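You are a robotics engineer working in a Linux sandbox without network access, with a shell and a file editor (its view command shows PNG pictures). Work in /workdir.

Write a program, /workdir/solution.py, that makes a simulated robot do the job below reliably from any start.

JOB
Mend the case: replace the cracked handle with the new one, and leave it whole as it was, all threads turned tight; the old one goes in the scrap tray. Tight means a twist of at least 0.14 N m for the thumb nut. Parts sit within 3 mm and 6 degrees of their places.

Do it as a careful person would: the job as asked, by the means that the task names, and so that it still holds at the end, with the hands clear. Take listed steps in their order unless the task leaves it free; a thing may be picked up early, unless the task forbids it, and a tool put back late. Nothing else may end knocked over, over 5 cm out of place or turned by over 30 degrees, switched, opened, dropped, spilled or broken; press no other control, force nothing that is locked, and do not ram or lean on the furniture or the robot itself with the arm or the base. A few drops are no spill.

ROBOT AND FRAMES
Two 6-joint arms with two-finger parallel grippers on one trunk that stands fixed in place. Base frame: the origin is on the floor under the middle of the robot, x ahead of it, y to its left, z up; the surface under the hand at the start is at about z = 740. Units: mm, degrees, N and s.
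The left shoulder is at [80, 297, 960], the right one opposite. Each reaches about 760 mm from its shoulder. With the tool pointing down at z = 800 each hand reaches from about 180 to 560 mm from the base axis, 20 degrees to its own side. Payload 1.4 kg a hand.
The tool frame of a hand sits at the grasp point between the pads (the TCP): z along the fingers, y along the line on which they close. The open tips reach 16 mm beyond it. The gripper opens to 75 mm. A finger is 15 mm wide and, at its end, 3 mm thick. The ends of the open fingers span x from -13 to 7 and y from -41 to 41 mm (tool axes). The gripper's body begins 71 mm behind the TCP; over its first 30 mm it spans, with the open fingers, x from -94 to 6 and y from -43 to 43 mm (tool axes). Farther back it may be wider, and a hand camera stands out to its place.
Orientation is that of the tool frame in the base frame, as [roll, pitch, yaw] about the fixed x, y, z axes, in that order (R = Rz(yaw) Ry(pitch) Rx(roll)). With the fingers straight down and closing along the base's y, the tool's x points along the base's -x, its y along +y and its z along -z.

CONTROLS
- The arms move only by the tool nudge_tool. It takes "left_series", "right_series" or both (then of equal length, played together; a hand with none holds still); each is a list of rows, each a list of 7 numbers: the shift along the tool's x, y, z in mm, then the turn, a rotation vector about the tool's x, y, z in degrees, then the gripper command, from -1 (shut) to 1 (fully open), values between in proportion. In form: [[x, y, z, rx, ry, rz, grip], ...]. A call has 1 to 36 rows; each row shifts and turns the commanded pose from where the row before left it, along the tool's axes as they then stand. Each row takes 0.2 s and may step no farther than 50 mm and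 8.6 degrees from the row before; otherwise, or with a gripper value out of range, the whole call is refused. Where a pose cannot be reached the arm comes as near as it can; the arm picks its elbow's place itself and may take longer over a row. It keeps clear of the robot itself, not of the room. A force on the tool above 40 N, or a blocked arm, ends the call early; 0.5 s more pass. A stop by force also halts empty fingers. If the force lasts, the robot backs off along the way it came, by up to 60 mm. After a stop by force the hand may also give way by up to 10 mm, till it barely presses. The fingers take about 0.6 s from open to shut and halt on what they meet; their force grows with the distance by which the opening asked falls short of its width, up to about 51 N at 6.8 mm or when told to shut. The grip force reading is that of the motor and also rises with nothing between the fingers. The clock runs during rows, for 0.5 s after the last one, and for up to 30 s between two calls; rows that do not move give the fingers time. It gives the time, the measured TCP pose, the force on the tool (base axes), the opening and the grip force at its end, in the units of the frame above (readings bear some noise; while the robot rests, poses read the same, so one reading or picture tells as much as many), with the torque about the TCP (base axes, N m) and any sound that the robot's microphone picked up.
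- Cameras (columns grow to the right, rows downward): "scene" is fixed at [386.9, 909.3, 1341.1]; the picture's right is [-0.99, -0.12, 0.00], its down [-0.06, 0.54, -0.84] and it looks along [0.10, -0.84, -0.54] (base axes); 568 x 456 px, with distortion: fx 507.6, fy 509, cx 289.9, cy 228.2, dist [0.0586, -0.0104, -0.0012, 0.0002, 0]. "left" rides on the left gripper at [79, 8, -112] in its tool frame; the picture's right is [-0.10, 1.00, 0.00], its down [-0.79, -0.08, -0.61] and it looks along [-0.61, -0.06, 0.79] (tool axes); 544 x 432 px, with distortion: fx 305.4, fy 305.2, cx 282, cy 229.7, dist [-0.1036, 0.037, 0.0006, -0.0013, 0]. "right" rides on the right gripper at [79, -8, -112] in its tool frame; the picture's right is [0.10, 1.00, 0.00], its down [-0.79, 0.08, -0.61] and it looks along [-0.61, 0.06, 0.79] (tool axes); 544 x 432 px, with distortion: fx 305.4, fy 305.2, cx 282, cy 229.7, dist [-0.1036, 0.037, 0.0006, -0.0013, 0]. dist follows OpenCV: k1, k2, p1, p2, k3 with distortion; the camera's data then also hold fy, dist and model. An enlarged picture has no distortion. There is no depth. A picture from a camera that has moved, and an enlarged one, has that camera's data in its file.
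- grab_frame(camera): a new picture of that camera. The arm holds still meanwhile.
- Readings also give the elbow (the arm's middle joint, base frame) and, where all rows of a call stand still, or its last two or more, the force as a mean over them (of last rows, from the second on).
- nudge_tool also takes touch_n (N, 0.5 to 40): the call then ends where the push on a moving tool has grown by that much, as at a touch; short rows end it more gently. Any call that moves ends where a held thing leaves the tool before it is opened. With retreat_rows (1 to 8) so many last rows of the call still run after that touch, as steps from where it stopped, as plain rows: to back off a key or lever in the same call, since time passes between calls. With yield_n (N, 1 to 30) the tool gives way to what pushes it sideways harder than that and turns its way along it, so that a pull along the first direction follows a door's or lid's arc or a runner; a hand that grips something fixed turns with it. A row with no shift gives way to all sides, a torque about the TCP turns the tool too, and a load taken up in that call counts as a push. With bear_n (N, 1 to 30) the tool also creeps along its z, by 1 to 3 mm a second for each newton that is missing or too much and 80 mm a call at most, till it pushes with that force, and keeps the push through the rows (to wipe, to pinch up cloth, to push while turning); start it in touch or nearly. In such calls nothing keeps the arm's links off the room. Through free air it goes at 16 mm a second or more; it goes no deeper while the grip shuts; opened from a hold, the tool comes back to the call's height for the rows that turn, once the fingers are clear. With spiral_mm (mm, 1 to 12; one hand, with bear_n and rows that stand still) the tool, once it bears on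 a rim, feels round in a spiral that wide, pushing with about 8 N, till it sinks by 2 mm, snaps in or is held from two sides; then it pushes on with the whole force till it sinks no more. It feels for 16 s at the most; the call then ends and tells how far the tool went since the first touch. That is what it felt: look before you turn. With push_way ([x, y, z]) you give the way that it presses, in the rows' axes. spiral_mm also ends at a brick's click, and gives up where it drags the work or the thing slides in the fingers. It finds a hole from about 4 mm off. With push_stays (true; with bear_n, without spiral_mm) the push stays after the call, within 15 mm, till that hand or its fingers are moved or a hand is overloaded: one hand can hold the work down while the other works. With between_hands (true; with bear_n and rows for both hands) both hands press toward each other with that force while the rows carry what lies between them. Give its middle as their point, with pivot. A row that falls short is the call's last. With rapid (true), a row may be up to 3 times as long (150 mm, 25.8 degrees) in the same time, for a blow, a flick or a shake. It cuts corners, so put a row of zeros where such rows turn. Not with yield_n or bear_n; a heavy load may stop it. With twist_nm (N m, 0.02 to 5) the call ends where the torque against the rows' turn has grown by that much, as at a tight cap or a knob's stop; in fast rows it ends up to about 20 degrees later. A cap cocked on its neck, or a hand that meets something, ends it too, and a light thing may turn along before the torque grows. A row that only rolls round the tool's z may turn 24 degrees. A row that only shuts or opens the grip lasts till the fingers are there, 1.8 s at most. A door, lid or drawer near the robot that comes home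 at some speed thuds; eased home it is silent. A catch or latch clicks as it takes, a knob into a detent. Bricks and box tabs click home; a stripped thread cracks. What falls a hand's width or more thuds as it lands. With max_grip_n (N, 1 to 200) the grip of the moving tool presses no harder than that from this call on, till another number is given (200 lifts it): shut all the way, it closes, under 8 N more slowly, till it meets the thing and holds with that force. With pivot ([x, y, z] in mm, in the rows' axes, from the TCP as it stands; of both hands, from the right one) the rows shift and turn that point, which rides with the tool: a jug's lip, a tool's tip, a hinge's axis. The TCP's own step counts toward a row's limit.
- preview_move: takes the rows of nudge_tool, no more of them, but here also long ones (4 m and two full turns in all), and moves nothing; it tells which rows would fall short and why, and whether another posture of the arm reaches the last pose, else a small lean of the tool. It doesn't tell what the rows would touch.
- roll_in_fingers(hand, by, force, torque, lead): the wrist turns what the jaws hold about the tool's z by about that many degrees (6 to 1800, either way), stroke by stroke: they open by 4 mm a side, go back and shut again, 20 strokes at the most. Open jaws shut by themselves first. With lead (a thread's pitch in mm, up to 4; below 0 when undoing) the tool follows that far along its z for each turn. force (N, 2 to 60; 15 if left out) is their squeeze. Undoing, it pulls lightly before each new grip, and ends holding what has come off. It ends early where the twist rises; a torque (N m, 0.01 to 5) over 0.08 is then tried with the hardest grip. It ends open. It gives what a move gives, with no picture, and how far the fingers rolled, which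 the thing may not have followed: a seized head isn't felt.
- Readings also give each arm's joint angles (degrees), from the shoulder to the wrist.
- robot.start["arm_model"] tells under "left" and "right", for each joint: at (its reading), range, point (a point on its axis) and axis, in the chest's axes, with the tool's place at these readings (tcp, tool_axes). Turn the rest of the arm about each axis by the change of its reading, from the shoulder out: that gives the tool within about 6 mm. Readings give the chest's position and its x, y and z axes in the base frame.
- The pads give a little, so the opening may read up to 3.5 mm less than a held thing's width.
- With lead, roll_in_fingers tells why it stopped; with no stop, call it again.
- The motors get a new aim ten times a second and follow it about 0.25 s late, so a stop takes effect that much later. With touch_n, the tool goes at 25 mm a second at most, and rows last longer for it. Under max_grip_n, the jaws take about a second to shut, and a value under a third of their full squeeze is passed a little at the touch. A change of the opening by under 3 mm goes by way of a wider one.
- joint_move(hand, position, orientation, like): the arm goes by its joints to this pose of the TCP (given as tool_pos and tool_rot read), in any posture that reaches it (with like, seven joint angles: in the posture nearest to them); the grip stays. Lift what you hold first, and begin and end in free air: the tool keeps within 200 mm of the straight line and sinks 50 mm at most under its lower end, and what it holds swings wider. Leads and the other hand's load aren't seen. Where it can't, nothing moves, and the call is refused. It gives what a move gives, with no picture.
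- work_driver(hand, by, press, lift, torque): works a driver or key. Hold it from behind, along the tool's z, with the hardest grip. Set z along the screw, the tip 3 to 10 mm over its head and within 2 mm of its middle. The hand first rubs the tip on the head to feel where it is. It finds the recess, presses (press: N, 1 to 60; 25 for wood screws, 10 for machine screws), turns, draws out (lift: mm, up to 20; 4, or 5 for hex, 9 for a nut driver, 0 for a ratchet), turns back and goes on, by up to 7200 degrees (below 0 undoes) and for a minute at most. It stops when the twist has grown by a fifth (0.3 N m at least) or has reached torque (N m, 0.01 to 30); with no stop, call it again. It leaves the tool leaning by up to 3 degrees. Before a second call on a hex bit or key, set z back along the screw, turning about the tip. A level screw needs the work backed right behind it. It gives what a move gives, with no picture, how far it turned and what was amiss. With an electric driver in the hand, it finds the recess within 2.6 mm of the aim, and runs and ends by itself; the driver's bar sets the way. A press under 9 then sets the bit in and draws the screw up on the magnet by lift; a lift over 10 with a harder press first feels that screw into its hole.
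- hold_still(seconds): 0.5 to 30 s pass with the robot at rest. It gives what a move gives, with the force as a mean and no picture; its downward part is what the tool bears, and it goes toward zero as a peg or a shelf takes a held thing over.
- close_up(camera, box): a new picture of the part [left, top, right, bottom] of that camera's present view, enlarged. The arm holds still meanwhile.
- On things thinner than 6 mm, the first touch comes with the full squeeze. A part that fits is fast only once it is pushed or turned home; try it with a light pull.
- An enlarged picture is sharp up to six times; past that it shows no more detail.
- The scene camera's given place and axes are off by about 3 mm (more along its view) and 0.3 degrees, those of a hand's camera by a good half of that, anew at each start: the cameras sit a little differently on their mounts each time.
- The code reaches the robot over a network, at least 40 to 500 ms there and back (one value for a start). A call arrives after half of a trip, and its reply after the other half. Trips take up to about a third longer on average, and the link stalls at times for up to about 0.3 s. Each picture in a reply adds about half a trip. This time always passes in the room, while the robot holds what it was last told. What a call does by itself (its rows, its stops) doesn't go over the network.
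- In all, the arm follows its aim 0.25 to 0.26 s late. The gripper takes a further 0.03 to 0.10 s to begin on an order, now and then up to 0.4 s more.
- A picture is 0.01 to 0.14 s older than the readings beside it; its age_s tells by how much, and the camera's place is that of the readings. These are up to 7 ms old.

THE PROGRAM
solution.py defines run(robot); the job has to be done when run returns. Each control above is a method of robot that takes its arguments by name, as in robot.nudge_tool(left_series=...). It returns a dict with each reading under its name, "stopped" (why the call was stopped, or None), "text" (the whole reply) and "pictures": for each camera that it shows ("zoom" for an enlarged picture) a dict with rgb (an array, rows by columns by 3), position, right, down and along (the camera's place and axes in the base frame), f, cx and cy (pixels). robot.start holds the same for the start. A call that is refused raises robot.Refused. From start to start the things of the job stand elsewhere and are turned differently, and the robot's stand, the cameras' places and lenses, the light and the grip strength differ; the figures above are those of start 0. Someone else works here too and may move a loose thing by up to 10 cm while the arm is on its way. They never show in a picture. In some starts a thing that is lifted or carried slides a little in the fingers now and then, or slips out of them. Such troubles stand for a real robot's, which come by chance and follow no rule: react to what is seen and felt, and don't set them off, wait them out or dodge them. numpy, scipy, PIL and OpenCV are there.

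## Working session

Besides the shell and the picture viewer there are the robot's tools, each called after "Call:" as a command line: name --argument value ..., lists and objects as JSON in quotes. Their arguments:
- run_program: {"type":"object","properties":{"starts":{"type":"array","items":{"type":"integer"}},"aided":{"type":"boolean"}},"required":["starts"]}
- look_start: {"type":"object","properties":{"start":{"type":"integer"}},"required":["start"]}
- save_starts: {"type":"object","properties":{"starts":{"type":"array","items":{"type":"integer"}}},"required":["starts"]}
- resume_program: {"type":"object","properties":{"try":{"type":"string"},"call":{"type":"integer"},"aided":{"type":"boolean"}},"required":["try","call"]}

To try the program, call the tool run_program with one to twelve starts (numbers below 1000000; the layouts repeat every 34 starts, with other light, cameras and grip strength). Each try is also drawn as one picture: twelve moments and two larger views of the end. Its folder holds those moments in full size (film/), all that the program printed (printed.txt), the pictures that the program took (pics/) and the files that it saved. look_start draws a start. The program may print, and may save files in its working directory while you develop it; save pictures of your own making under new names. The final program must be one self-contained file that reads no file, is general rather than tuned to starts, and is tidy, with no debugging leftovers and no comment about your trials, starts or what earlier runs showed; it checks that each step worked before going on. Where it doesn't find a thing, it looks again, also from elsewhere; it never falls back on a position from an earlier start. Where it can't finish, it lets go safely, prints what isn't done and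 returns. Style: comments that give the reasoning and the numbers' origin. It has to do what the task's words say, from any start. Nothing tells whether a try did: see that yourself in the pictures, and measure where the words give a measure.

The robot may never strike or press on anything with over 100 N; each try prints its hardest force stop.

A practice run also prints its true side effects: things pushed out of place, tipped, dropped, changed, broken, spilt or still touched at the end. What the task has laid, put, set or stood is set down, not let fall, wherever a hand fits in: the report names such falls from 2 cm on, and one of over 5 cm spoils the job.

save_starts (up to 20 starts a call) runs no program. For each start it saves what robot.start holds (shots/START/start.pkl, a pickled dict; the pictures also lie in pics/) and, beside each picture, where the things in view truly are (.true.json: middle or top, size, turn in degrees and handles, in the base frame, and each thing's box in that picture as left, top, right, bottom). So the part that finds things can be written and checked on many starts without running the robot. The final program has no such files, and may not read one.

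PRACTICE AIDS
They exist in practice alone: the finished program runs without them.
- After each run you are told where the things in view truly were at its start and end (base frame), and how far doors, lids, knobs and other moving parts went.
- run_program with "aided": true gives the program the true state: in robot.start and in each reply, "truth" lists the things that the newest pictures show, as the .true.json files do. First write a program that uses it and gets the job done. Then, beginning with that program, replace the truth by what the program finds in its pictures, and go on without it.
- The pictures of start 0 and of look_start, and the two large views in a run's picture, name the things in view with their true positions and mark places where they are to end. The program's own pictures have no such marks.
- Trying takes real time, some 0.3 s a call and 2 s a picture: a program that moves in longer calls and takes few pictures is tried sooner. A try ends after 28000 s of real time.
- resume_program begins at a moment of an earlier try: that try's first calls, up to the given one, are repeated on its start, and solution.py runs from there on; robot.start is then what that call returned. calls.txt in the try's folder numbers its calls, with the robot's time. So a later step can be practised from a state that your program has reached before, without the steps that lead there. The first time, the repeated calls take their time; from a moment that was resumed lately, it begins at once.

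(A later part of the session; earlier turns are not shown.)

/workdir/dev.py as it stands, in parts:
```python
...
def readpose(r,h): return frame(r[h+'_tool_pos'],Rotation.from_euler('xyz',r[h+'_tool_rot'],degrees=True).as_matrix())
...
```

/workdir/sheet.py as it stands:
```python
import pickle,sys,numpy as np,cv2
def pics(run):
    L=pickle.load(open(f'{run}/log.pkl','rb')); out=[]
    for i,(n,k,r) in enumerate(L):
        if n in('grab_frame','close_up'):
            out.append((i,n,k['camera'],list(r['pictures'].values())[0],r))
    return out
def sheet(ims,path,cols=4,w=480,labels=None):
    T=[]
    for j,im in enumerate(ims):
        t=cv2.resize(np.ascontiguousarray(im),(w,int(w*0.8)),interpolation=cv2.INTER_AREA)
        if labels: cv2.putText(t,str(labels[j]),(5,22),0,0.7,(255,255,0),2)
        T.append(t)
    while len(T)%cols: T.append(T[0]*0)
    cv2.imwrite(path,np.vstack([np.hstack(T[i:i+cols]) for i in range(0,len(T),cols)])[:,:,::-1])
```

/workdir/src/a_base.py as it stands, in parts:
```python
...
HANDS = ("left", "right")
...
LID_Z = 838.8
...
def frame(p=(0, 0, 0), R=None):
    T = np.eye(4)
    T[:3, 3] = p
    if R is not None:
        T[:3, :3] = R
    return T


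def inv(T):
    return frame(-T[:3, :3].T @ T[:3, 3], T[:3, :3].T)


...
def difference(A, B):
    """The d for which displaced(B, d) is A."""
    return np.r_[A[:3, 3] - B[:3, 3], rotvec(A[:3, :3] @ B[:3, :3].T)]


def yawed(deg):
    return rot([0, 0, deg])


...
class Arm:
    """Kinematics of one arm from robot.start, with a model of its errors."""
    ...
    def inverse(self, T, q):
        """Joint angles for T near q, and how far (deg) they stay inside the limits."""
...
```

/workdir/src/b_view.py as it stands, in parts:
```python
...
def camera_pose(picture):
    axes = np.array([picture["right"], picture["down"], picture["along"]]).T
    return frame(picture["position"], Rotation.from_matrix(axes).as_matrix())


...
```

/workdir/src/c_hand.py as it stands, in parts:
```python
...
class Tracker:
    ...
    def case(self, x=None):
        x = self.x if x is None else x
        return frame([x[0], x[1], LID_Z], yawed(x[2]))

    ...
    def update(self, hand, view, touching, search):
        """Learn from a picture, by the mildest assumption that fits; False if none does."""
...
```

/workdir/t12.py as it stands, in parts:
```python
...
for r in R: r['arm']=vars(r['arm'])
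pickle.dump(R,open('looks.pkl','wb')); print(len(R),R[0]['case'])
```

```bash
cd /workdir && cat > t13.py <<'E'
from dev import *
import matplotlib; matplotlib.use('Agg'); import matplotlib.pyplot as plt
R=pickle.load(open('looks.pkl','rb'))
fig,ax=plt.subplots(6,4,figsize=(20,12))
for c,s in enumerate((36,48,34,42)):
    cs=[r['case'] for r in R if r['s']==s and r['case']]
    C=cs[0]; case=frame([C['centre'][0]+2,C['centre'][1],LID_Z],yawed(C['yaw']+90)); print(s,cs[0]['centre'],cs[-1]['centre'],cs[-1]['yaw'])
    for r in R:
        if r['s']!=s: continue
        a=Arm.__new__(Arm); vars(a).update(r['arm'])
        sd=np.sqrt(np.diag(r['after']))
        if sd[:3].max()>1.5 or r['n']<20: continue
        tool=case@r['cam']@inv(r['mount'])
        q1,_=a.inverse(tool,r['q']); q0,_=a.inverse(r['read'],r['q'])
        for k in range(6): ax[k,c].plot(r['i'],(q1-q0)[k],'o' if r['gap']>25 else 'x',color='b' if r['h']=='left' else 'r',ms=5); ax[k,c].grid(True)
plt.tight_layout(); plt.savefig('v/a.png',dpi=85)
E
python t13.py
```

```text
Traceback (most recent call last):
  File "/workdir/t13.py", line 2, in <module>
    import matplotlib; matplotlib.use('Agg'); import matplotlib.pyplot as plt
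    ^^^^^^^^^^^^^^^^^
ModuleNotFoundError: No module named 'matplotlib'
```

View /workdir/v/a.png

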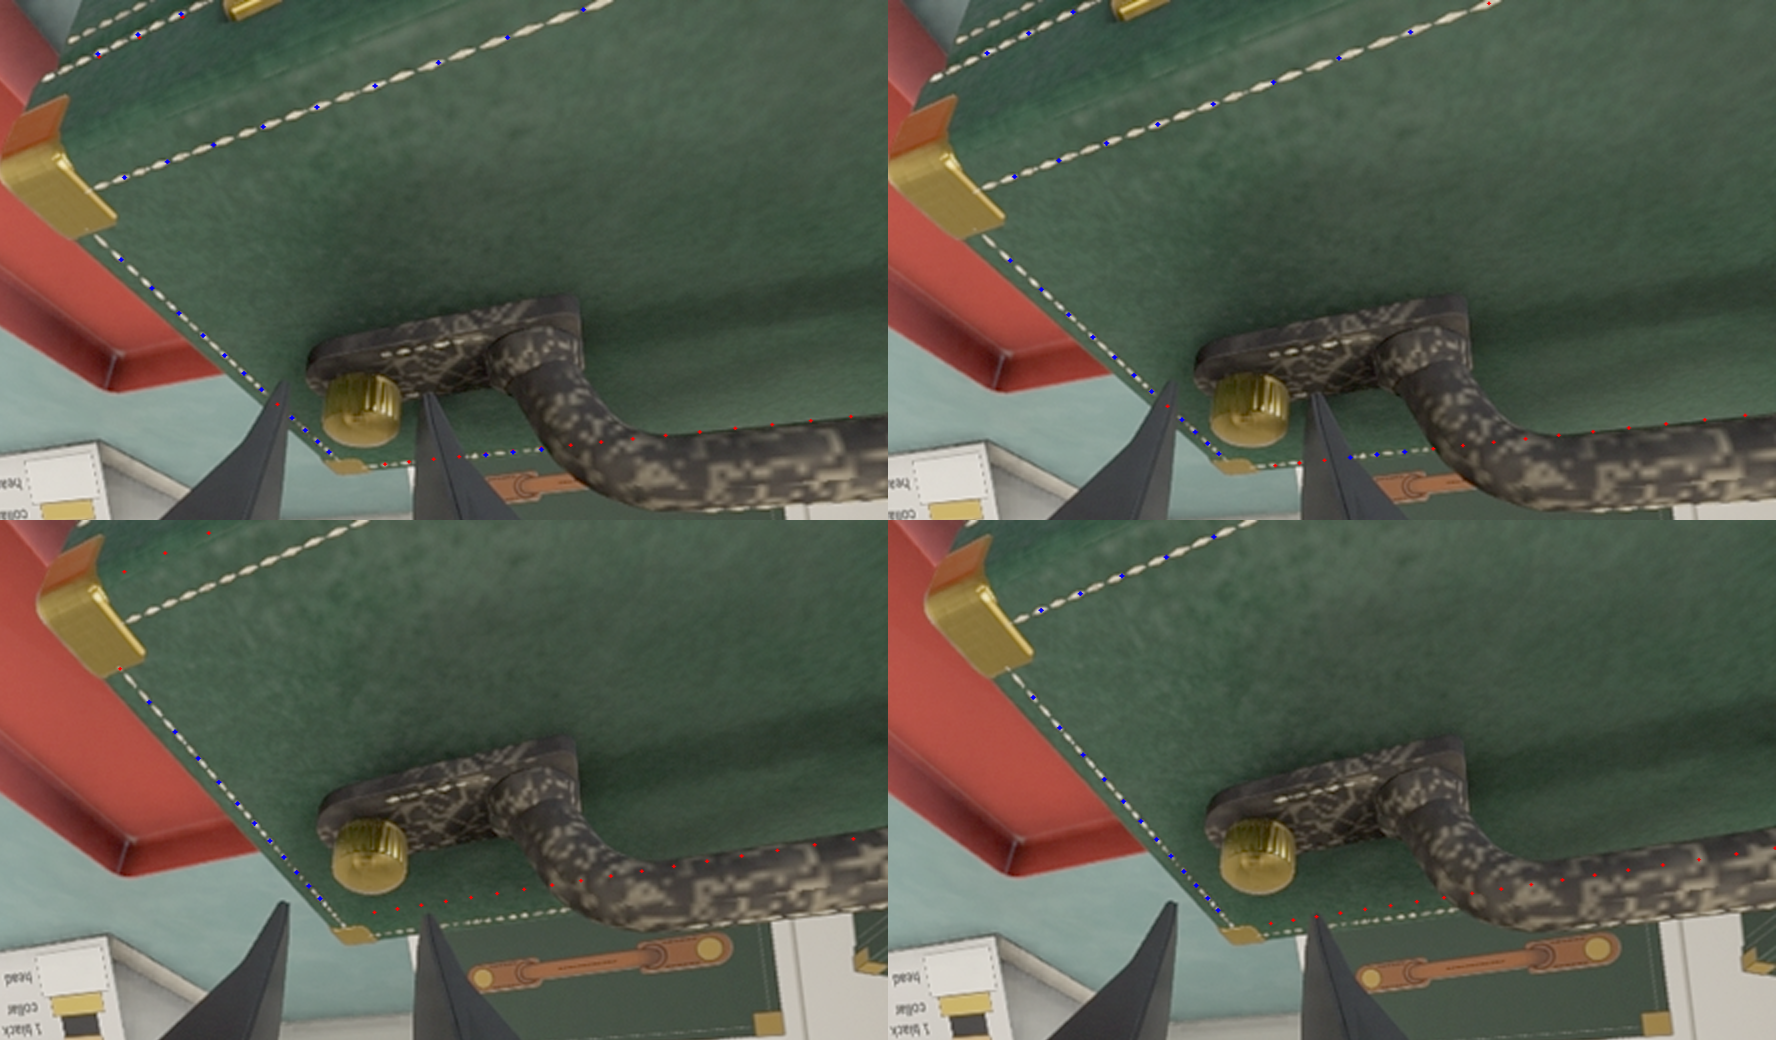

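```bash
cd /workdir && cat > t13.py <<'E'
from dev import *
R=pickle.load(open('looks.pkl','rb'))
W,H=450,150; im=np.full((6*H,4*W,3),255,np.uint8)
for c,s in enumerate((36,48,34,42)):
    cs=[r['case'] for r in R if r['s']==s and r['case']]
    C=cs[0]; case=frame([C['centre'][0]+2,C['centre'][1],LID_Z],yawed(C['yaw']+90)); print(s,cs[0]['centre'],cs[-1]['centre'],cs[-1]['yaw'])
    rows=[]
    for r in R:
        if r['s']!=s: continue
        a=Arm.__new__(Arm); vars(a).update(r['arm'])
        sd=np.sqrt(np.diag(r['after']))
        if sd[:3].max()>2.5 or r['n']<17: continue
        tool=case@r['cam']@inv(r['mount'])
        q1,_=a.inverse(tool,r['q']); q0,_=a.inverse(r['read'],r['q'])
        rows.append((r,q1-q0,sd))
        if s==48 and r['i']>125: print(r['i'],r['n'],q1-q0,sd,r['F'])
    n=max(r['i'] for r,_,_ in rows)
    for k in range(6):
        cv2.rectangle(im,(c*W,k*H),(c*W+W,k*H+H),(0,0,0))
        for g in (-2,-1,0,1,2): cv2.line(im,(c*W,k*H+75-25*g),(c*W+W,k*H+75-25*g),(220,220,220))
        for h,col in (('left',(255,0,0)),('right',(0,0,255))):
            rr=[x for x in rows if x[0]['h']==h]
            if not rr: continue
            m=np.median([d[k] for _,d,_ in rr])
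            for r,d,sd in rr: cv2.circle(im,(int(c*W+5+r['i']/n*(W-10)),int(k*H+75-25*(d[k]-m))),3,col,-1 if r['gap']>25 else 1)
cv2.imwrite('v/a.png',im)
E
python t13.py
```

```text
36 [413.0, 0.0, 796.0] [413.0, 1.0, 796.0] -90.0
48 [513.0, 100.0, 796.0] [513.0, 100.0, 796.0] -90.0
147 25 [-2.4   4.35 -5.47  5.7  -0.9   1.15] [0.19 1.13 0.33 0.33 0.09 0.16] [3.9, 3.0, -0.3]
157 21 [-2.2   4.34 -5.49  5.69 -0.82  1.26] [0.22 1.26 0.38 0.36 0.1  0.18] [4.8, 5.6, 1.2]
34 [513.0, 150.0, 796.0] [513.0, 150.0, 796.0] -90.0
42 [464.0, -50.0, 796.0] [463.0, -50.0, 796.0] -90.0
```

View /workdir/v/a.png

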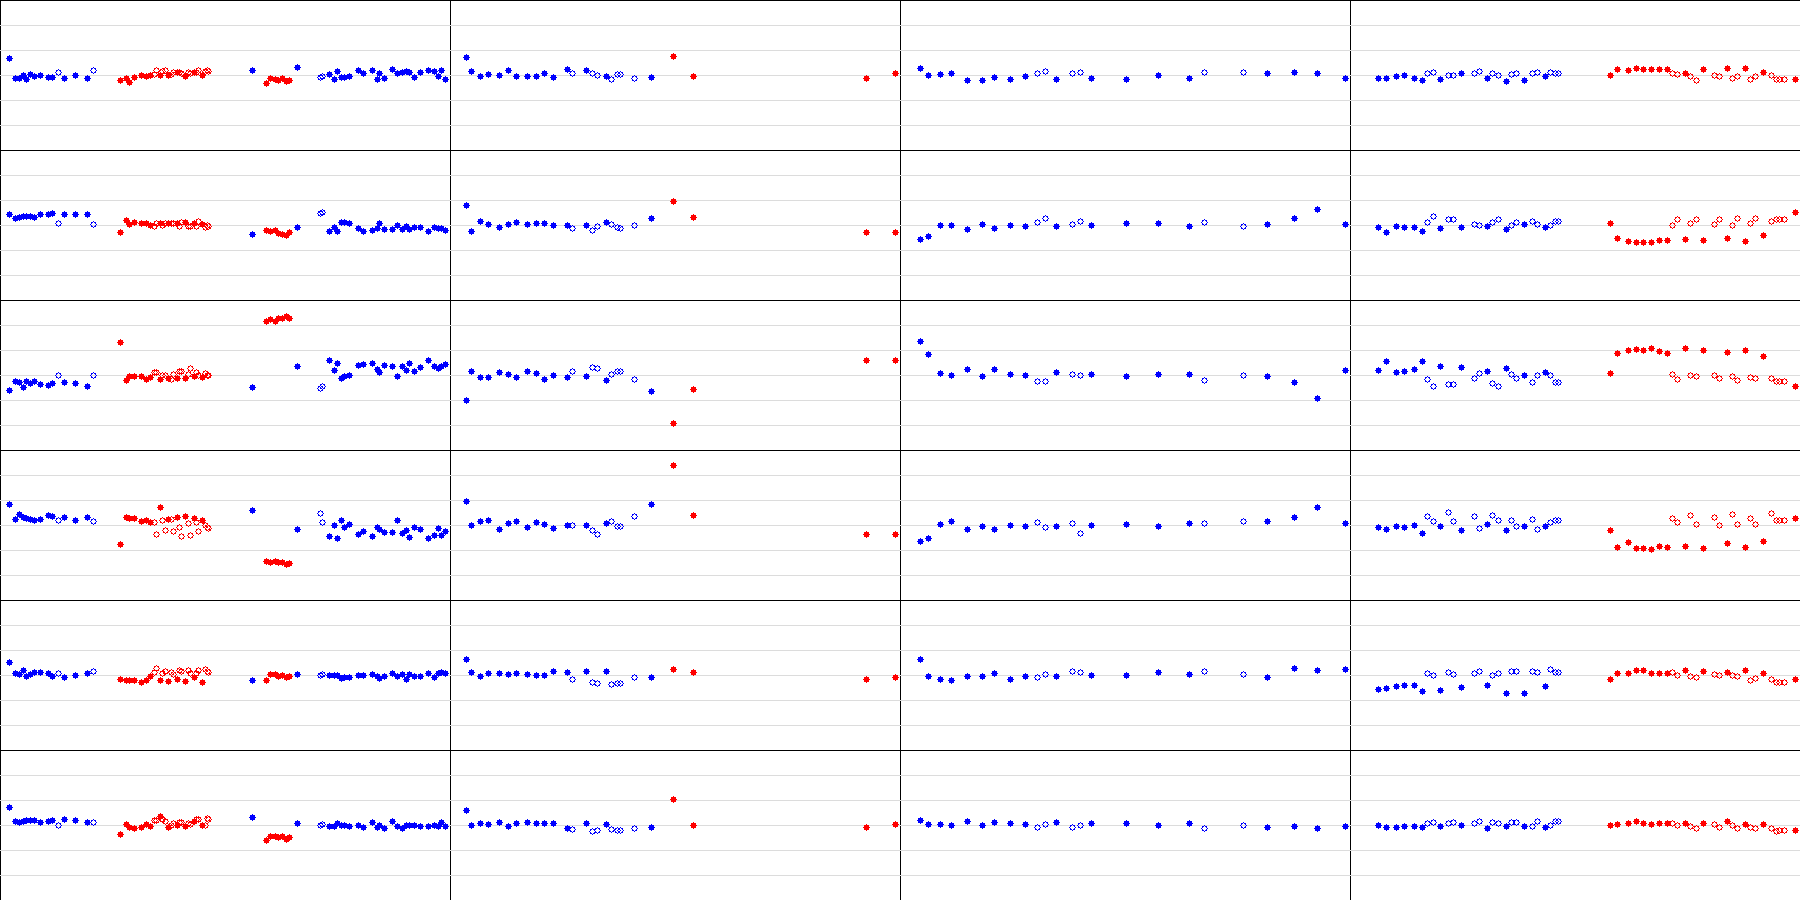

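```bash
cd /workdir && cat > t14.py <<'E'
from dev import *
for s in (48,36,34,42):
    L=pickle.load(open(f'runs/014_start{s}/log.pkl','rb')); st=L[0][2]
    mount={h:inv(readpose(st,h))@camera_pose(st['pictures'][h]) for h in HANDS}
    for i,(n,k,r) in enumerate(L):
        if n=='close_up':
            h=k['camera']; p=r['pictures']['zoom']
            d=difference(camera_pose(p)@inv(mount[h]),readpose(r,h)); d2=difference(readpose(r,h),readpose(L[i-1][2],h))
            if np.abs(d[:3]).max()>1.0 or np.abs(d2[:3]).max()>1.0: print(s,i,d,d2,p.get('age_s'),r['clock']-L[i-1][2]['clock'])
print(L[-1][2]['text'][:600]); print({k:v for k,v in p.items()if k!='rgb'})
E
python t14.py
```

```text
48 9 [ 0.43  2.23 -1.02  0.14  0.07  0.06] [0. 0. 0. 0. 0. 0.] 0.055 0.0
48 10 [ 0.4   2.21 -1.08  0.13  0.11  0.08] [0. 0. 0. 0. 0. 0.] 0.047 0.0
48 12 [ 0.59  2.32 -0.48  0.14  0.    0.03] [0. 0. 0. 0. 0. 0.] 0.041 0.0
48 16 [ 0.72  1.9  -0.34  0.14 -0.12  0.07] [0. 0. 0. 0. 0. 0.] 0.056 0.0
48 19 [ 0.48  1.18 -0.73 -0.01 -0.01 -0.18] [0. 0. 0. 0. 0. 0.] 0.024 0.0
48 22 [ 0.32  2.03 -0.81  0.17  0.08  0.  ] [0. 0. 0. 0. 0. 0.] 0.026 0.0
48 26 [ 0.58  2.19 -1.13  0.26 -0.01  0.03] [0. 0. 0. 0. 0. 0.] 0.041 0.0
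48 29 [ 0.07  2.12 -1.08  0.15  0.14  0.02] [0. 0. 0. 0. 0. 0.] 0.052 0.0
48 32 [ 0.76  1.73 -0.24  0.08 -0.06  0.  ] [0. 0. 0. 0. 0. 0.] 0.041 0.0
48 35 [ 0.96  2.24 -0.49  0.15 -0.15  0.07] [0. 0. 0. 0. 0. 0.] 0.043 0.0
48 40 [ 0.51  1.77 -0.04  0.1  -0.03 -0.21] [0. 0. 0. 0. 0. 0.] 0.045 0.0
48 42 [ 1.86  0.09 -0.23  0.01 -0.12 -0.01] [0. 0. 0. 0. 0. 0.] 0.037 0.0
48 44 [ 1.84 -0.24 -0.03 -0.07 -0.15 -0.02] [0. 0. 0. 0. 0. 0.] 0.047 0.0
48 49 [ 2.21 -0.07  0.29 -0.   -0.21 -0.04] [0. 0. 0. 0. 0. 0.] 0.051 0.0
48 51 [ 1.8   0.62 -0.47  0.05 -0.02  0.08] [0. 0. 0. 0. 0. 0.] 0.034 0.0
48 54 [ 0.94  2.16 -0.51  0.2  -0.04  0.03] [0. 0. 0. 0. 0. 0.] 0.024 0.0
48 56 [ 2.38  0.97 -0.22  0.04 -0.06  0.14] [0. 0. 0. 0. 0. 0.] 0.032 0.0
48 58 [ 1.91 -0.29  0.04 -0.01 -0.13 -0.05] [0. 0. 0. 0. 0. 0.] 0.034 0.0
48 59 [ 1.91 -0.29  0.14 -0.01 -0.14 -0.05] [0. 0. 0. 0. 0. 0.] 0.036 0.0
48 60 [ 1.91 -0.29  0.14 -0.01 -0.14 -0.05] [0. 0. 0. 0. 0. 0.] 0.042 0.0
48 81 [-1.34  0.47 -1.53 -0.07  0.27  0.03] [0. 0. 0. 0. 0. 0.] 0.05 0.0
48 82 [-1.32  0.61 -1.32 -0.05  0.25  0.05] [0. 0. 0. 0. 0. 0.] 0.022 0.0
48 108 [-0.39  1.39  0.41  0.17 -0.13  0.06] [0. 0. 0. 0. 0. 0.] 0.041 0.0
48 119 [ 1.3  -1.31  0.29  0.1  -0.01 -0.22] [0. 0. 0. 0. 0. 0.] 0.051 0.0
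48 124 [-0.92  1.59 -0.69  0.01  0.04  0.11] [0. 0. 0. 0. 0. 0.] 0.023 0.0
48 135 [ 1.3  -1.23  0.87  0.02 -0.06 -0.25] [0. 0. 0. 0. 0. 0.] 0.023 0.0
48 153 [-1.18 -1.33 -3.44 -0.3   0.53 -0.06] [0. 0. 0. 0. 0. 0.] 0.038 0.0
48 154 [-0.39 -0.72 -1.84 -0.1   0.32 -0.05] [0. 0. 0. 0. 0. 0.] 0.02 0.0
48 157 [-0.92  1.25 -0.55  0.05  0.05  0.03] [0. 0. 0. 0. 0. 0.] 0.03 0.0
36 12 [-0.7  -1.03 -0.06  0.06  0.08 -0.07] [0. 0. 0. 0. 0. 0.] 0.026 0.0
36 15 [ 0.2  -2.04  0.92  0.01 -0.2  -0.12] [0. 0. 0. 0. 0. 0.] 0.018 0.0
36 18 [-0.65 -1.47 -0.07 -0.1  -0.    0.04] [0. 0. 0. 0. 0. 0.] 0.044 0.0
36 21 [-0.75 -2.22  0.03 -0.04 -0.11 -0.08] [0. 0. 0. 0. 0. 0.] 0.039 0.0
36 24 [-0.34 -1.57  0.01 -0.01 -0.1  -0.04] [0. 0. 0. 0. 0. 0.] 0.021 0.0
36 29 [-0.01 -2.33  0.16  0.05 -0.33 -0.31] [0. 0. 0. 0. 0. 0.] 0.031 0.0
36 36 [-0.62 -1.46 -0.15  0.06  0.01  0.01] [0. 0. 0. 0. 0. 0.] 0.014 0.0
36 39 [-1.07 -1.17 -0.57  0.03  0.14  0.04] [0. 0. 0. 0. 0. 0.] 0.023 0.0
36 49 [-0.9  -1.46 -0.57 -0.03  0.15  0.12] [0. 0. 0. 0. 0. 0.] 0.039 0.0
36 58 [-0.62 -1.73 -0.36 -0.05 -0.07  0.06] [0. 0. 0. 0. 0. 0.] 0.018 0.0
36 125 [-0.01  1.09 -0.74  0.01 -0.02  0.01] [0. 0. 0. 0. 0. 0.] 0.022 0.0
36 128 [-2.27 -0.44 -0.07 -0.24  0.43 -0.37] [0. 0. 0. 0. 0. 0.] 0.044 0.0
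36 146 [ 0.08  0.6  -1.19 -0.01  0.01 -0.04] [0. 0. 0. 0. 0. 0.] 0.029 0.0
36 165 [ 0.52  1.22 -0.31  0.06 -0.1   0.13] [0. 0. 0. 0. 0. 0.] 0.034 0.0
36 167 [ 0.45  1.57  0.23  0.11 -0.15 -0.05] [0. 0. 0. 0. 0. 0.] 0.019 0.0
36 168 [ 0.46  1.57  0.33  0.12 -0.15 -0.05] [0. 0. 0. 0. 0. 0.] 0.03 0.0
36 169 [ 0.46  1.57  0.33  0.12 -0.15 -0.05] [0. 0. 0. 0. 0. 0.] 0.04 0.0
36 188 [ 0.05  1.27 -0.11  0.01 -0.06 -0.01] [0. 0. 0. 0. 0. 0.] 0.028 0.0
36 215 [ 0.09 -1.08 -0.15  0.01  0.01  0.01] [0. 0. 0. 0. 0. 0.] 0.044 0.0
36 228 [-0.09 -1.37  0.27  0.01  0.05 -0.04] [0. 0. 0. 0. 0. 0.] 0.021 0.0
36 231 [-0.1  -1.28 -0.17 -0.    0.07 -0.06] [0. 0. 0. 0. 0. 0.] 0.04 0.0
36 252 [-1.72 -0.8  -0.27 -0.07  0.01 -0.15] [0. 0. 0. 0. 0. 0.] 0.015 0.0
36 253 [-1.13  0.07 -0.05 -0.05  0.03 -0.1 ] [0. 0. 0. 0. 0. 0.] 0.036 0.0
36 260 [-0.68 -1.43  0.13  0.04  0.01 -0.06] [0. 0. 0. 0. 0. 0.] 0.018 0.0
36 262 [-0.83 -1.25 -0.1   0.08 -0.01 -0.02] [0. 0. 0. 0. 0. 0.] 0.026 0.0
36 268 [-1.18  0.24  0.03 -0.04 -0.03 -0.08] [0. 0. 0. 0. 0. 0.] 0.015 0.0
36 269 [-1.17  0.23  0.13 -0.05 -0.04 -0.08] [0. 0. 0. 0. 0. 0.] 0.016 0.0
36 278 [-1.17 -0.24  0.   -0.12 -0.02 -0.05] [0. 0. 0. 0. 0. 0.] 0.025 0.0
36 296 [-1.14 -0.16  0.38 -0.05 -0.08 -0.13] [0. 0. 0. 0. 0. 0.] 0.034 0.0
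36 300 [-1.43  0.43  0.48 -0.03  0.09 -0.02] [0. 0. 0. 0. 0. 0.] 0.021 0.0
36 324 [-1.27  0.33  0.31 -0.05 -0.04 -0.1 ] [0. 0. 0. 0. 0. 0.] 0.027 0.0
36 331 [-1.72 -0.84  0.26 -0.11  0.08 -0.17] [0. 0. 0. 0. 0. 0.] 0.033 0.0
36 343 [-1.5  -0.13 -0.08 -0.    0.05 -0.11] [0. 0. 0. 0. 0. 0.] 0.034 0.0
36 346 [-1.37 -0.21 -0.24 -0.12  0.01 -0.19] [0. 0. 0. 0. 0. 0.] 0.034 0.0
34 9 [-1.56 -2.8   0.87 -0.14  0.09 -0.15] [0. 0. 0. 0. 0. 0.] 0.033 0.0
34 10 [-1.97 -2.08  0.35 -0.15  0.19 -0.05] [0. 0. 0. 0. 0. 0.] 0.043 0.0
34 12 [-1.81 -1.64  0.77 -0.15  0.18 -0.03] [0. 0. 0. 0. 0. 0.] 0.033 0.0
34 16 [-1.53 -1.2   0.55 -0.16  0.15  0.08] [0. 0. 0. 0. 0. 0.] 0.028 0.0
34 20 [-1.18 -0.65  1.08 -0.1   0.11  0.03] [0. 0. 0. 0. 0. 0.] 0.037 0.0
34 23 [-1.54 -1.88  0.73 -0.14  0.06  0.02] [0. 0. 0. 0. 0. 0.] 0.033 0.0
34 27 [-1.23 -2.16  0.7  -0.18  0.07  0.03] [0. 0. 0. 0. 0. 0.] 0.038 0.0
34 31 [-1.35 -2.53  1.09 -0.12  0.04 -0.11] [0. 0. 0. 0. 0. 0.] 0.022 0.0
34 34 [-1.41  1.27  0.57  0.12  0.14  0.08] [0. 0. 0. 0. 0. 0.] 0.026 0.0
34 36 [-1.53  0.77  0.05  0.12  0.23  0.01] [0. 0. 0. 0. 0. 0.] 0.017 0.0
34 39 [-1.35 -1.12  0.41 -0.08  0.1   0.06] [0. 0. 0. 0. 0. 0.] 0.043 0.0
34 43 [-1.92  1.6   0.2   0.15  0.23 -0.  ] [0. 0. 0. 0. 0. 0.] 0.015 0.0
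34 45 [-1.42  1.04  0.38  0.14  0.12  0.  ] [0. 0. 0. 0. 0. 0.] 0.029 0.0
34 48 [-1.07 -1.89  1.14 -0.14  0.02  0.03] [0. 0. 0. 0. 0. 0.] 0.031 0.0
34 52 [-1.85  0.14  0.39  0.1   0.1  -0.18] [0. 0. 0. 0. 0. 0.] 0.046 0.0
34 54 [-1.43  0.89  0.35  0.13  0.18 -0.03] [0. 0. 0. 0. 0. 0.] 0.043 0.0
34 57 [-1.38 -1.88  0.64 -0.15  0.14 -0.  ] [0. 0. 0. 0. 0. 0.] 0.018 0.0
34 60 [-1.35  1.22  0.53  0.08  0.1  -0.04] [0. 0. 0. 0. 0. 0.] 0.035 0.0
34 62 [-1.41  0.98  0.65  0.12  0.1  -0.05] [0. 0. 0. 0. 0. 0.] 0.036 0.0
34 65 [-1.55 -2.38  0.56 -0.13  0.18 -0.17] [0. 0. 0. 0. 0. 0.] 0.014 0.0
34 68 [-1.36  0.85  0.47  0.16  0.07 -0.04] [0. 0. 0. 0. 0. 0.] 0.031 0.0
34 70 [-1.48  1.05  0.66  0.12  0.16 -0.03] [0. 0. 0. 0. 0. 0.] 0.029 0.0
34 73 [-1.79 -1.79  0.99 -0.15  0.21  0.  ] [0. 0. 0. 0. 0. 0.] 0.032 0.0
34 77 [-1.25  1.03  0.19  0.13  0.08 -0.05] [0. 0. 0. 0. 0. 0.] 0.027 0.0
34 79 [-1.39  0.85  0.34  0.11  0.16 -0.03] [0. 0. 0. 0. 0. 0.] 0.018 0.0
34 81 [-1.27  0.83  0.32  0.09  0.13 -0.  ] [0. 0. 0. 0. 0. 0.] 0.02 0.0
34 82 [-1.16  0.92  0.32  0.09  0.11  0.  ] [0. 0. 0. 0. 0. 0.] 0.028 0.0
34 83 [-1.16  0.92  0.32  0.09  0.11  0.01] [0. 0. 0. 0. 0. 0.] 0.034 0.0
34 100 [-1.41 -1.63  1.06 -0.12  0.11 -0.03] [0. 0. 0. 0. 0. 0.] 0.046 0.0
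34 101 [-1.36 -1.64  1.16 -0.13  0.1  -0.02] [0. 0. 0. 0. 0. 0.] 0.017 0.0
34 104 [-1.3  -1.4   0.78 -0.14  0.17  0.01] [0. 0. 0. 0. 0. 0.] 0.028 0.0
34 106 [-1.81 -1.95  0.41 -0.1   0.18 -0.14] [0. 0. 0. 0. 0. 0.] 0.041 0.0
34 107 [-1.79 -2.07  0.63 -0.12  0.15 -0.14] [0. 0. 0. 0. 0. 0.] 0.035 0.0
34 111 [-1.48 -1.17  0.39 -0.09  0.11  0.04] [0. 0. 0. 0. 0. 0.] 0.018 0.0
34 113 [-1.34 -1.16  1.   -0.13  0.04  0.02] [0. 0. 0. 0. 0. 0.] 0.024 0.0
34 114 [-1.92 -1.18  1.15 -0.07  0.14 -0.  ] [0. 0. 0. 0. 0. 0.] 0.015 0.0
34 117 [-0.46 -1.27  1.55 -0.18 -0.11  0.04] [0. 0. 0. 0. 0. 0.] 0.026 0.0
42 9 [-1.33 -1.06  0.51 -0.16  0.12  0.02] [0. 0. 0. 0. 0. 0.] 0.048 0.0
42 10 [-1.32 -1.08  0.61 -0.17  0.12  0.02] [0. 0. 0. 0. 0. 0.] 0.049 0.0
42 12 [-2.09 -0.77  0.13 -0.09  0.14 -0.07] [0. 0. 0. 0. 0. 0.] 0.033 0.0
42 16 [-1.29 -0.97  0.24 -0.1   0.01 -0.06] [0. 0. 0. 0. 0. 0.] 0.048 0.0
42 19 [-1.48 -1.53  0.8  -0.11 -0.01 -0.1 ] [0. 0. 0. 0. 0. 0.] 0.054 0.0
42 23 [-1.51 -0.65  0.15 -0.04  0.14  0.04] [0. 0. 0. 0. 0. 0.] 0.029 0.0
42 26 [-1.6  -0.84  0.12 -0.23  0.15  0.02] [0. 0. 0. 0. 0. 0.] 0.035 0.0
42 28 [-0.98  1.   -0.11  0.15  0.1  -0.08] [0. 0. 0. 0. 0. 0.] 0.033 0.0
42 33 [-1.84 -0.54  0.06 -0.13  0.26  0.04] [0. 0. 0. 0. 0. 0.] 0.027 0.0
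42 36 [-1.27  0.7  -0.17  0.2   0.17 -0.08] [0. 0. 0. 0. 0. 0.] 0.055 0.0
42 41 [-2.59 -2.54  0.02 -0.06  0.13 -0.18] [0. 0. 0. 0. 0. 0.] 0.042 0.0
42 46 [-1.37  1.03  0.03  0.14  0.1  -0.01] [0. 0. 0. 0. 0. 0.] 0.03 0.0
42 48 [-1.46  0.33  0.09  0.1  -0.   -0.08] [0. 0. 0. 0. 0. 0.] 0.04 0.0
42 51 [-1.31 -0.53  0.28 -0.01  0.14 -0.04] [0. 0. 0. 0. 0. 0.] 0.023 0.0
42 53 [-1.21  0.4   0.36  0.07  0.07 -0.05] [0. 0. 0. 0. 0. 0.] 0.024 0.0
42 58 [-1.11 -0.84  0.38 -0.31  0.05  0.11] [0. 0. 0. 0. 0. 0.] 0.022 0.0
42 60 [-1.25  0.74 -0.29  0.13  0.1   0.06] [0. 0. 0. 0. 0. 0.] 0.054 0.0
42 65 [-1.17 -1.32  0.48 -0.27  0.16  0.07] [0. 0. 0. 0. 0. 0.] 0.036 0.0
42 68 [-1.11  0.73  0.1   0.14  0.12 -0.12] [0. 0. 0. 0. 0. 0.] 0.054 0.0
42 70 [-1.29  0.52  0.16  0.11  0.1   0.01] [0. 0. 0. 0. 0. 0.] 0.038 0.0
42 73 [-1.36 -1.2   0.58 -0.13  0.05 -0.04] [0. 0. 0. 0. 0. 0.] 0.034 0.0
42 105 [-1.27  0.07 -0.29 -0.07  0.2  -0.  ] [0. 0. 0. 0. 0. 0.] 0.055 0.0
42 122 [ 0.18  1.04 -0.04  0.04  0.12 -0.06] [0. 0. 0. 0. 0. 0.] 0.037 0.0
42 127 [-0.59 -1.3  -0.43 -0.14  0.11 -0.14] [0. 0. 0. 0. 0. 0.] 0.031 0.0
42 129 [-0.55  2.61 -0.05  0.03  0.15  0.19] [0. 0. 0. 0. 0. 0.] 0.043 0.0
42 138 [ 0.28  1.13  0.12  0.05  0.13 -0.09] [0. 0. 0. 0. 0. 0.] 0.057 0.0
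42 140 [ 0.24  1.12  0.42  0.07  0.1  -0.04] [0. 0. 0. 0. 0. 0.] 0.054 0.0
42 143 [-1.29  0.3  -0.12 -0.12  0.13 -0.04] [0. 0. 0. 0. 0. 0.] 0.024 0.0
42 157 [-1.35  0.25 -0.37 -0.13  0.18  0.03] [0. 0. 0. 0. 0. 0.] 0.055 0.0
42 160 [0.19 1.27 0.06 0.08 0.18 0.02] [0. 0. 0. 0. 0. 0.] 0.056 0.0
42 162 [0.23 1.97 0.81 0.25 0.01 0.1 ] [0. 0. 0. 0. 0. 0.] 0.033 0.0
42 163 [ 0.8   1.25  0.4   0.25  0.01 -0.01] [0. 0. 0. 0. 0. 0.] 0.035 0.0
42 164 [ 0.8   1.25  0.4   0.24  0.01 -0.01] [0. 0. 0. 0. 0. 0.] 0.05 0.0
42 165 [ 0.8   1.25  0.4   0.25  0.01 -0.01] [0. 0. 0. 0. 0. 0.] 0.049 0.0
42 166 [ 0.8   1.25  0.5   0.25  0.01 -0.01] [0. 0. 0. 0. 0. 0.] 0.041 0.0
4.61 times; it has an f, cx and cy of its own
{'position': array([ 507. , -237.7, 1004.8]), 'right': array([-0.85, -0.52, -0.08]), 'down': array([-0.39,  0.53,  0.75]), 'along': array([-0.35,  0.67, -0.65]), 'f': 1408.0, 'cx': 42.4, 'cy': 447.4, 'age_s': 0.033}
```

```bash
cd /workdir && grep -hE '^>> (refit|seek|took|carried|down|held|above|pressed)' runs/01[1-4]*/trace.txt | cut -c1-170 | head -60; python - <<'E'
import pickle
L=pickle.load(open('/workdir/runs/014_start36/log.pkl','rb'))
p=[r for n,k,r in L if n=='close_up'][3]['pictures']['zoom']; print({k:(v.tolist() if hasattr(v,'tolist') else v) for k,v in p.items() if k!='rgb'})
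E
```

```text
>> held [ 4.83  0.19 18.76] [('th', [515.0, 250.0, 853.0], -90.0, 0), ('th', [513.0, 49.0, 862.0], -41.0, 1), ('ca', [513.0, 150.0, 796.0], -90.0, 0)]
>> down [ -40.26 -100.7     1.03] [('th', [515.0, 250.0, 853.0], -90.0, 0), ('th', [475.0, 48.0, 847.0], -42.0, 1), ('ca', [513.0, 150.0, 796.0], -90.0, 0)]
>> held [ 4.57  0.11 19.15] 18.7 [('th', [515.0, 250.0, 853.0], -90.0, 0), ('th', [474.0, 48.0, 847.0], -42.0, 0), ('ca', [513.0, 150.0, 796.0], -90.0, 0)]
>> held [ 3.03  0.04 18.12] [('th', [415.0, 100.0, 853.0], -90.0, 0), ('th', [412.0, -99.0, 871.0], -153.0, 0), ('ca', [413.0, 0.0, 796.0], -90.0, 0)]
>> down [-40.22 -99.29   2.3 ] [('th', [415.0, 100.0, 853.0], -90.0, 0), ('th', [375.0, -99.0, 847.0], -153.0, 1), ('ca', [413.0, 0.0, 796.0], -90.0, 0)]
>> held [ 2.34  0.53 18.33] 18.9 [('th', [415.0, 100.0, 853.0], -90.0, 0), ('th', [375.0, -99.0, 847.0], -154.0, 0), ('ca', [413.0, 0.0, 796.0], -90.0, 0)]
>> seek scrap tray [455.87 -95.24 740.  ] 0.1672253926959965 0.6046511627906976
>> seek scrap tray [457.48 -94.27 740.  ] 0.44574158882061915 0.5697674418604651
>> seek scrap tray [460.42 -95.64 740.  ] 0.24337649786548185 0.6206896551724138
>> seek scrap tray [461.5  -97.02 740.  ] 0.10868458681944111 0.6666666666666666
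>> seek scrap tray [461.43 -97.9  740.  ] 0.044414255013839526 0.6896551724137931
>> seek scrap tray [461.15 -97.56 740.  ] 0.07712540638568226 0.6436781609195402
>> seek scrap tray [460.38 -97.29 740.  ] 0.04786613772557561 0.8604651162790697
>> refit [512.15 147.42 838.8 ] 90.3636305809669 0.5051546391752577
>> refit [512.4  147.17 838.8 ] 90.33433230293527 0.4942528735632184
>> took 14.8 [('ha', [548.0, 412.0, 765.0], 152.0, 0), ('cr', [514.0, 150.0, 865.0], -90.0, 0)]
>> carried 14.8 [('ha', [548.0, 412.0, 765.0], 152.0, 0), ('cr', [460.0, -94.0, 892.0], -1.0, 0)]
>> held [ 0.   -0.43 -0.18 -0.   -0.14  0.15] [3.   1.07 1.87 4.   2.95 1.91] 1 [460.13 -98.79 786.21] [  -0.01   -0.35 -179.99] [('ha', [548.0, 412.0, 765.0], 152.0, 0),
>> down [ 459.69 -100.51  742.64] [('ha', [548.0, 412.0, 765.0], 152.0, 0), ('cr', [463.0, -97.0, 769.0], -1.0, 0)]
>> seek new handle [544.96 409.43 740.  ] -28.31822337650361 0.72
>> refit [544.76 411.33 740.  ] -28.22105349612763 0.6699029126213593
>> refit [543.6 411.2 740. ] -28.037571473906986 0.7524752475247525
>> took 14.7 [('ha', [547.0, 411.0, 765.0], 152.0, 0), ('cr', [463.0, -97.0, 769.0], -1.0, 0)]
>> carried 14.7 [('ha', [510.0, 153.0, 886.0], 90.0, 1), ('cr', [463.0, -97.0, 769.0], -1.0, 0)]
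>> held [ 0.11 -0.9   0.59 -1.73  0.69 -0.71] [0.57 0.18 0.62 0.32 0.28 0.11] 38 [507.57 153.31 862.4 ] [ -1.13   2.53 -89.98] [('ha', [510.0, 153.0, 886.0], 90.0, 1), ('
>> held [-0.09 -0.02 -0.11 -0.01 -0.24  0.01] [0.56 0.21 0.62 0.37 0.27 0.12] 37 [511.21 149.46 852.38] [ -0.63   0.37 -90.13] [('ha', [514.0, 150.0, 876.0], 90.0, 1), ('
>> above [-0.65  0.47 14.91 -0.25  0.34 -0.12] [('ha', [514.0, 150.0, 878.0], 90.0, 1), ('cr', [463.0, -97.0, 769.0], -1.0, 0)]
>> pressed [-0.44  0.96  3.67 -0.38 -0.07 -0.11] [('ha', [514.0, 149.0, 866.0], 90.0, 2), ('cr', [463.0, -97.0, 769.0], -1.0, 0)]
>> seek scrap tray [ 454.6 -148.3  740. ] -0.5389195999897174 0.6588235294117647
>> seek scrap tray [ 446.23 -149.29  740.  ] -0.499284231208823 0.6144578313253012
>> seek scrap tray [ 447.25 -149.5   740.  ] -0.6462733894406866 0.6436781609195402
>> seek scrap tray [ 453.32 -149.28  740.  ] -0.7727036105593529 0.6235294117647059
>> seek scrap tray [ 450.75 -151.75  740.  ] -0.7502255131956229 0.6024096385542169
>> seek scrap tray [ 451.91 -149.06  740.  ] -1.0843065409546415 0.611764705882353
>> seek scrap tray [ 451.05 -149.99  740.  ] -1.8632314568004744 0.5909090909090909
>> seek scrap tray [ 445.29 -150.04  740.  ] -0.5568222632485591 0.6265060240963856
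>> seek scrap tray [ 451.   -152.89  740.  ] -1.3245584095905614 0.6744186046511628
>> seek scrap tray [ 444.61 -150.37  740.  ] -0.7235823520604606 0.6352941176470588
>> seek scrap tray [ 445.92 -149.36  740.  ] -0.627486948208079 0.6666666666666666
>> seek scrap tray [ 397.34 -304.49  740.  ] -0.8943151810321448 0.8433734939759037
>> refit [458.09 -52.93 838.8 ] 89.01712492450316 0.3786407766990291
>> refit [452.92 -58.61 838.8 ] 88.89560923515955 0.49514563106796117
>> took 14.7 [('ha', [452.0, 229.0, 765.0], -164.0, 0), ('cr', [463.0, -50.0, 865.0], -90.0, 2)]
>> carried 14.8 [('ha', [452.0, 229.0, 765.0], -164.0, 0), ('cr', [408.0, -294.0, 891.0], -179.0, 2)]
>> held [-0.5   0.85 -0.13  1.8   0.96  1.85] [2.88 1.59 1.93 3.1  1.14 1.35] 8 [ 393.55 -301.99  788.9 ] [2.11 1.25 1.15] [('ha', [452.0, 229.0, 765.0], -164.0, 0), ('cr
>> down [ 396.73 -305.98  746.01] [('ha', [452.0, 229.0, 765.0], -164.0, 0), ('cr', [415.0, -297.0, 772.0], 178.0, 4)]
>> seek new handle [445.21 217.96 740.  ] 14.788642350826906 1.0
>> refit [444.55 216.74 740.  ] 15.11888224986222 0.46601941747572817
>> refit [443.89 217.51 740.  ] 14.888196940756044 0.5918367346938775
>> took 14.8 [('ha', [452.0, 229.0, 765.0], -164.0, 0), ('cr', [415.0, -300.0, 769.0], 178.0, 0)]
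>> carried 14.8 [('ha', [464.0, -49.0, 886.0], 91.0, 1), ('cr', [415.0, -300.0, 769.0], 178.0, 0)]
>> held [ 0.02 -0.62  0.45  0.82  0.03 -0.44] [0.71 0.2  0.59 0.34 0.26 0.11] 33 [451.51 -58.35 861.51] [  1.36  -0.05 -91.17] [('ha', [464.0, -49.0, 886.0], 91.0, 1), ('
>> held [-0.51  0.08  0.9   0.23  0.01  0.06] [0.71 0.2  0.6  0.35 0.27 0.13] 32 [450.81 -61.89 856.21] [  0.24   0.35 -91.55] [('ha', [464.0, -53.0, 880.0], 90.0, 1), ('
>> above [-1.05  0.16 17.36  0.03  0.13 -0.06] [('ha', [464.0, -53.0, 880.0], 90.0, 1), ('cr', [415.0, -300.0, 769.0], 178.0, 0)]
>> pressed [-0.13 -0.4  14.86 -0.67 -0.62 -0.02] [('ha', [464.0, -53.0, 877.0], 90.0, 0), ('cr', [415.0, -300.0, 769.0], 178.0, 0)]
>> held [ 1.42  0.43 -2.05 -0.08 -0.79  0.26  0.32] [0.25 0.12 0.16 0.23 0.11 0.08 0.41] 95 [np.False_, np.True_] [('ha', [464.0, -49.0, 886.0], 91.0, 1), ('cr', [415.0, 
>> held [ 0.79 -0.44  0.21  0.26  0.08 -0.06  0.93] [0.27 0.13 0.17 0.25 0.11 0.1  0.43] 92 [np.False_, np.True_] [('ha', [465.0, -52.0, 882.0], 90.0, 1), ('cr', [415.0, 
>> held [ 0.72 -0.24 -1.36 -0.21  0.07 -0.12  0.44] [0.29 0.14 0.17 0.26 0.12 0.1  0.51] 95 [np.False_, np.True_] [('ha', [464.0, -51.0, 883.0], 90.0, 1), ('cr', [415.0, 
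>> held [-0.16  0.    0.94  0.19  0.94 -0.03  0.76] [0.26 0.14 0.2  0.27 0.12 0.1  0.51] 86 [np.False_, np.True_] [('ha', [464.0, -51.0, 871.0], 90.0, 1), ('cr', [415.0, 
>> held [-0.09  0.1   0.11  0.29 -1.01  0.31  0.88] [0.29 0.14 0.2  0.27 0.15 0.11 0.51] 90 [np.False_, np.True_] [('ha', [464.0, -48.0, 878.0], 90.0, 1), ('cr', [415.0, 
{'position': [486.0, 176.4, 985.6], 'right': [0.7199, -0.6941, -0.0022], 'down': [-0.4662, -0.4859, 0.7394], 'along': [-0.5141, -0.5313, -0.6733], 'f': 283.4, 'cx': 280.3, 'cy': 231.7, 'age_s': 0.037}
```

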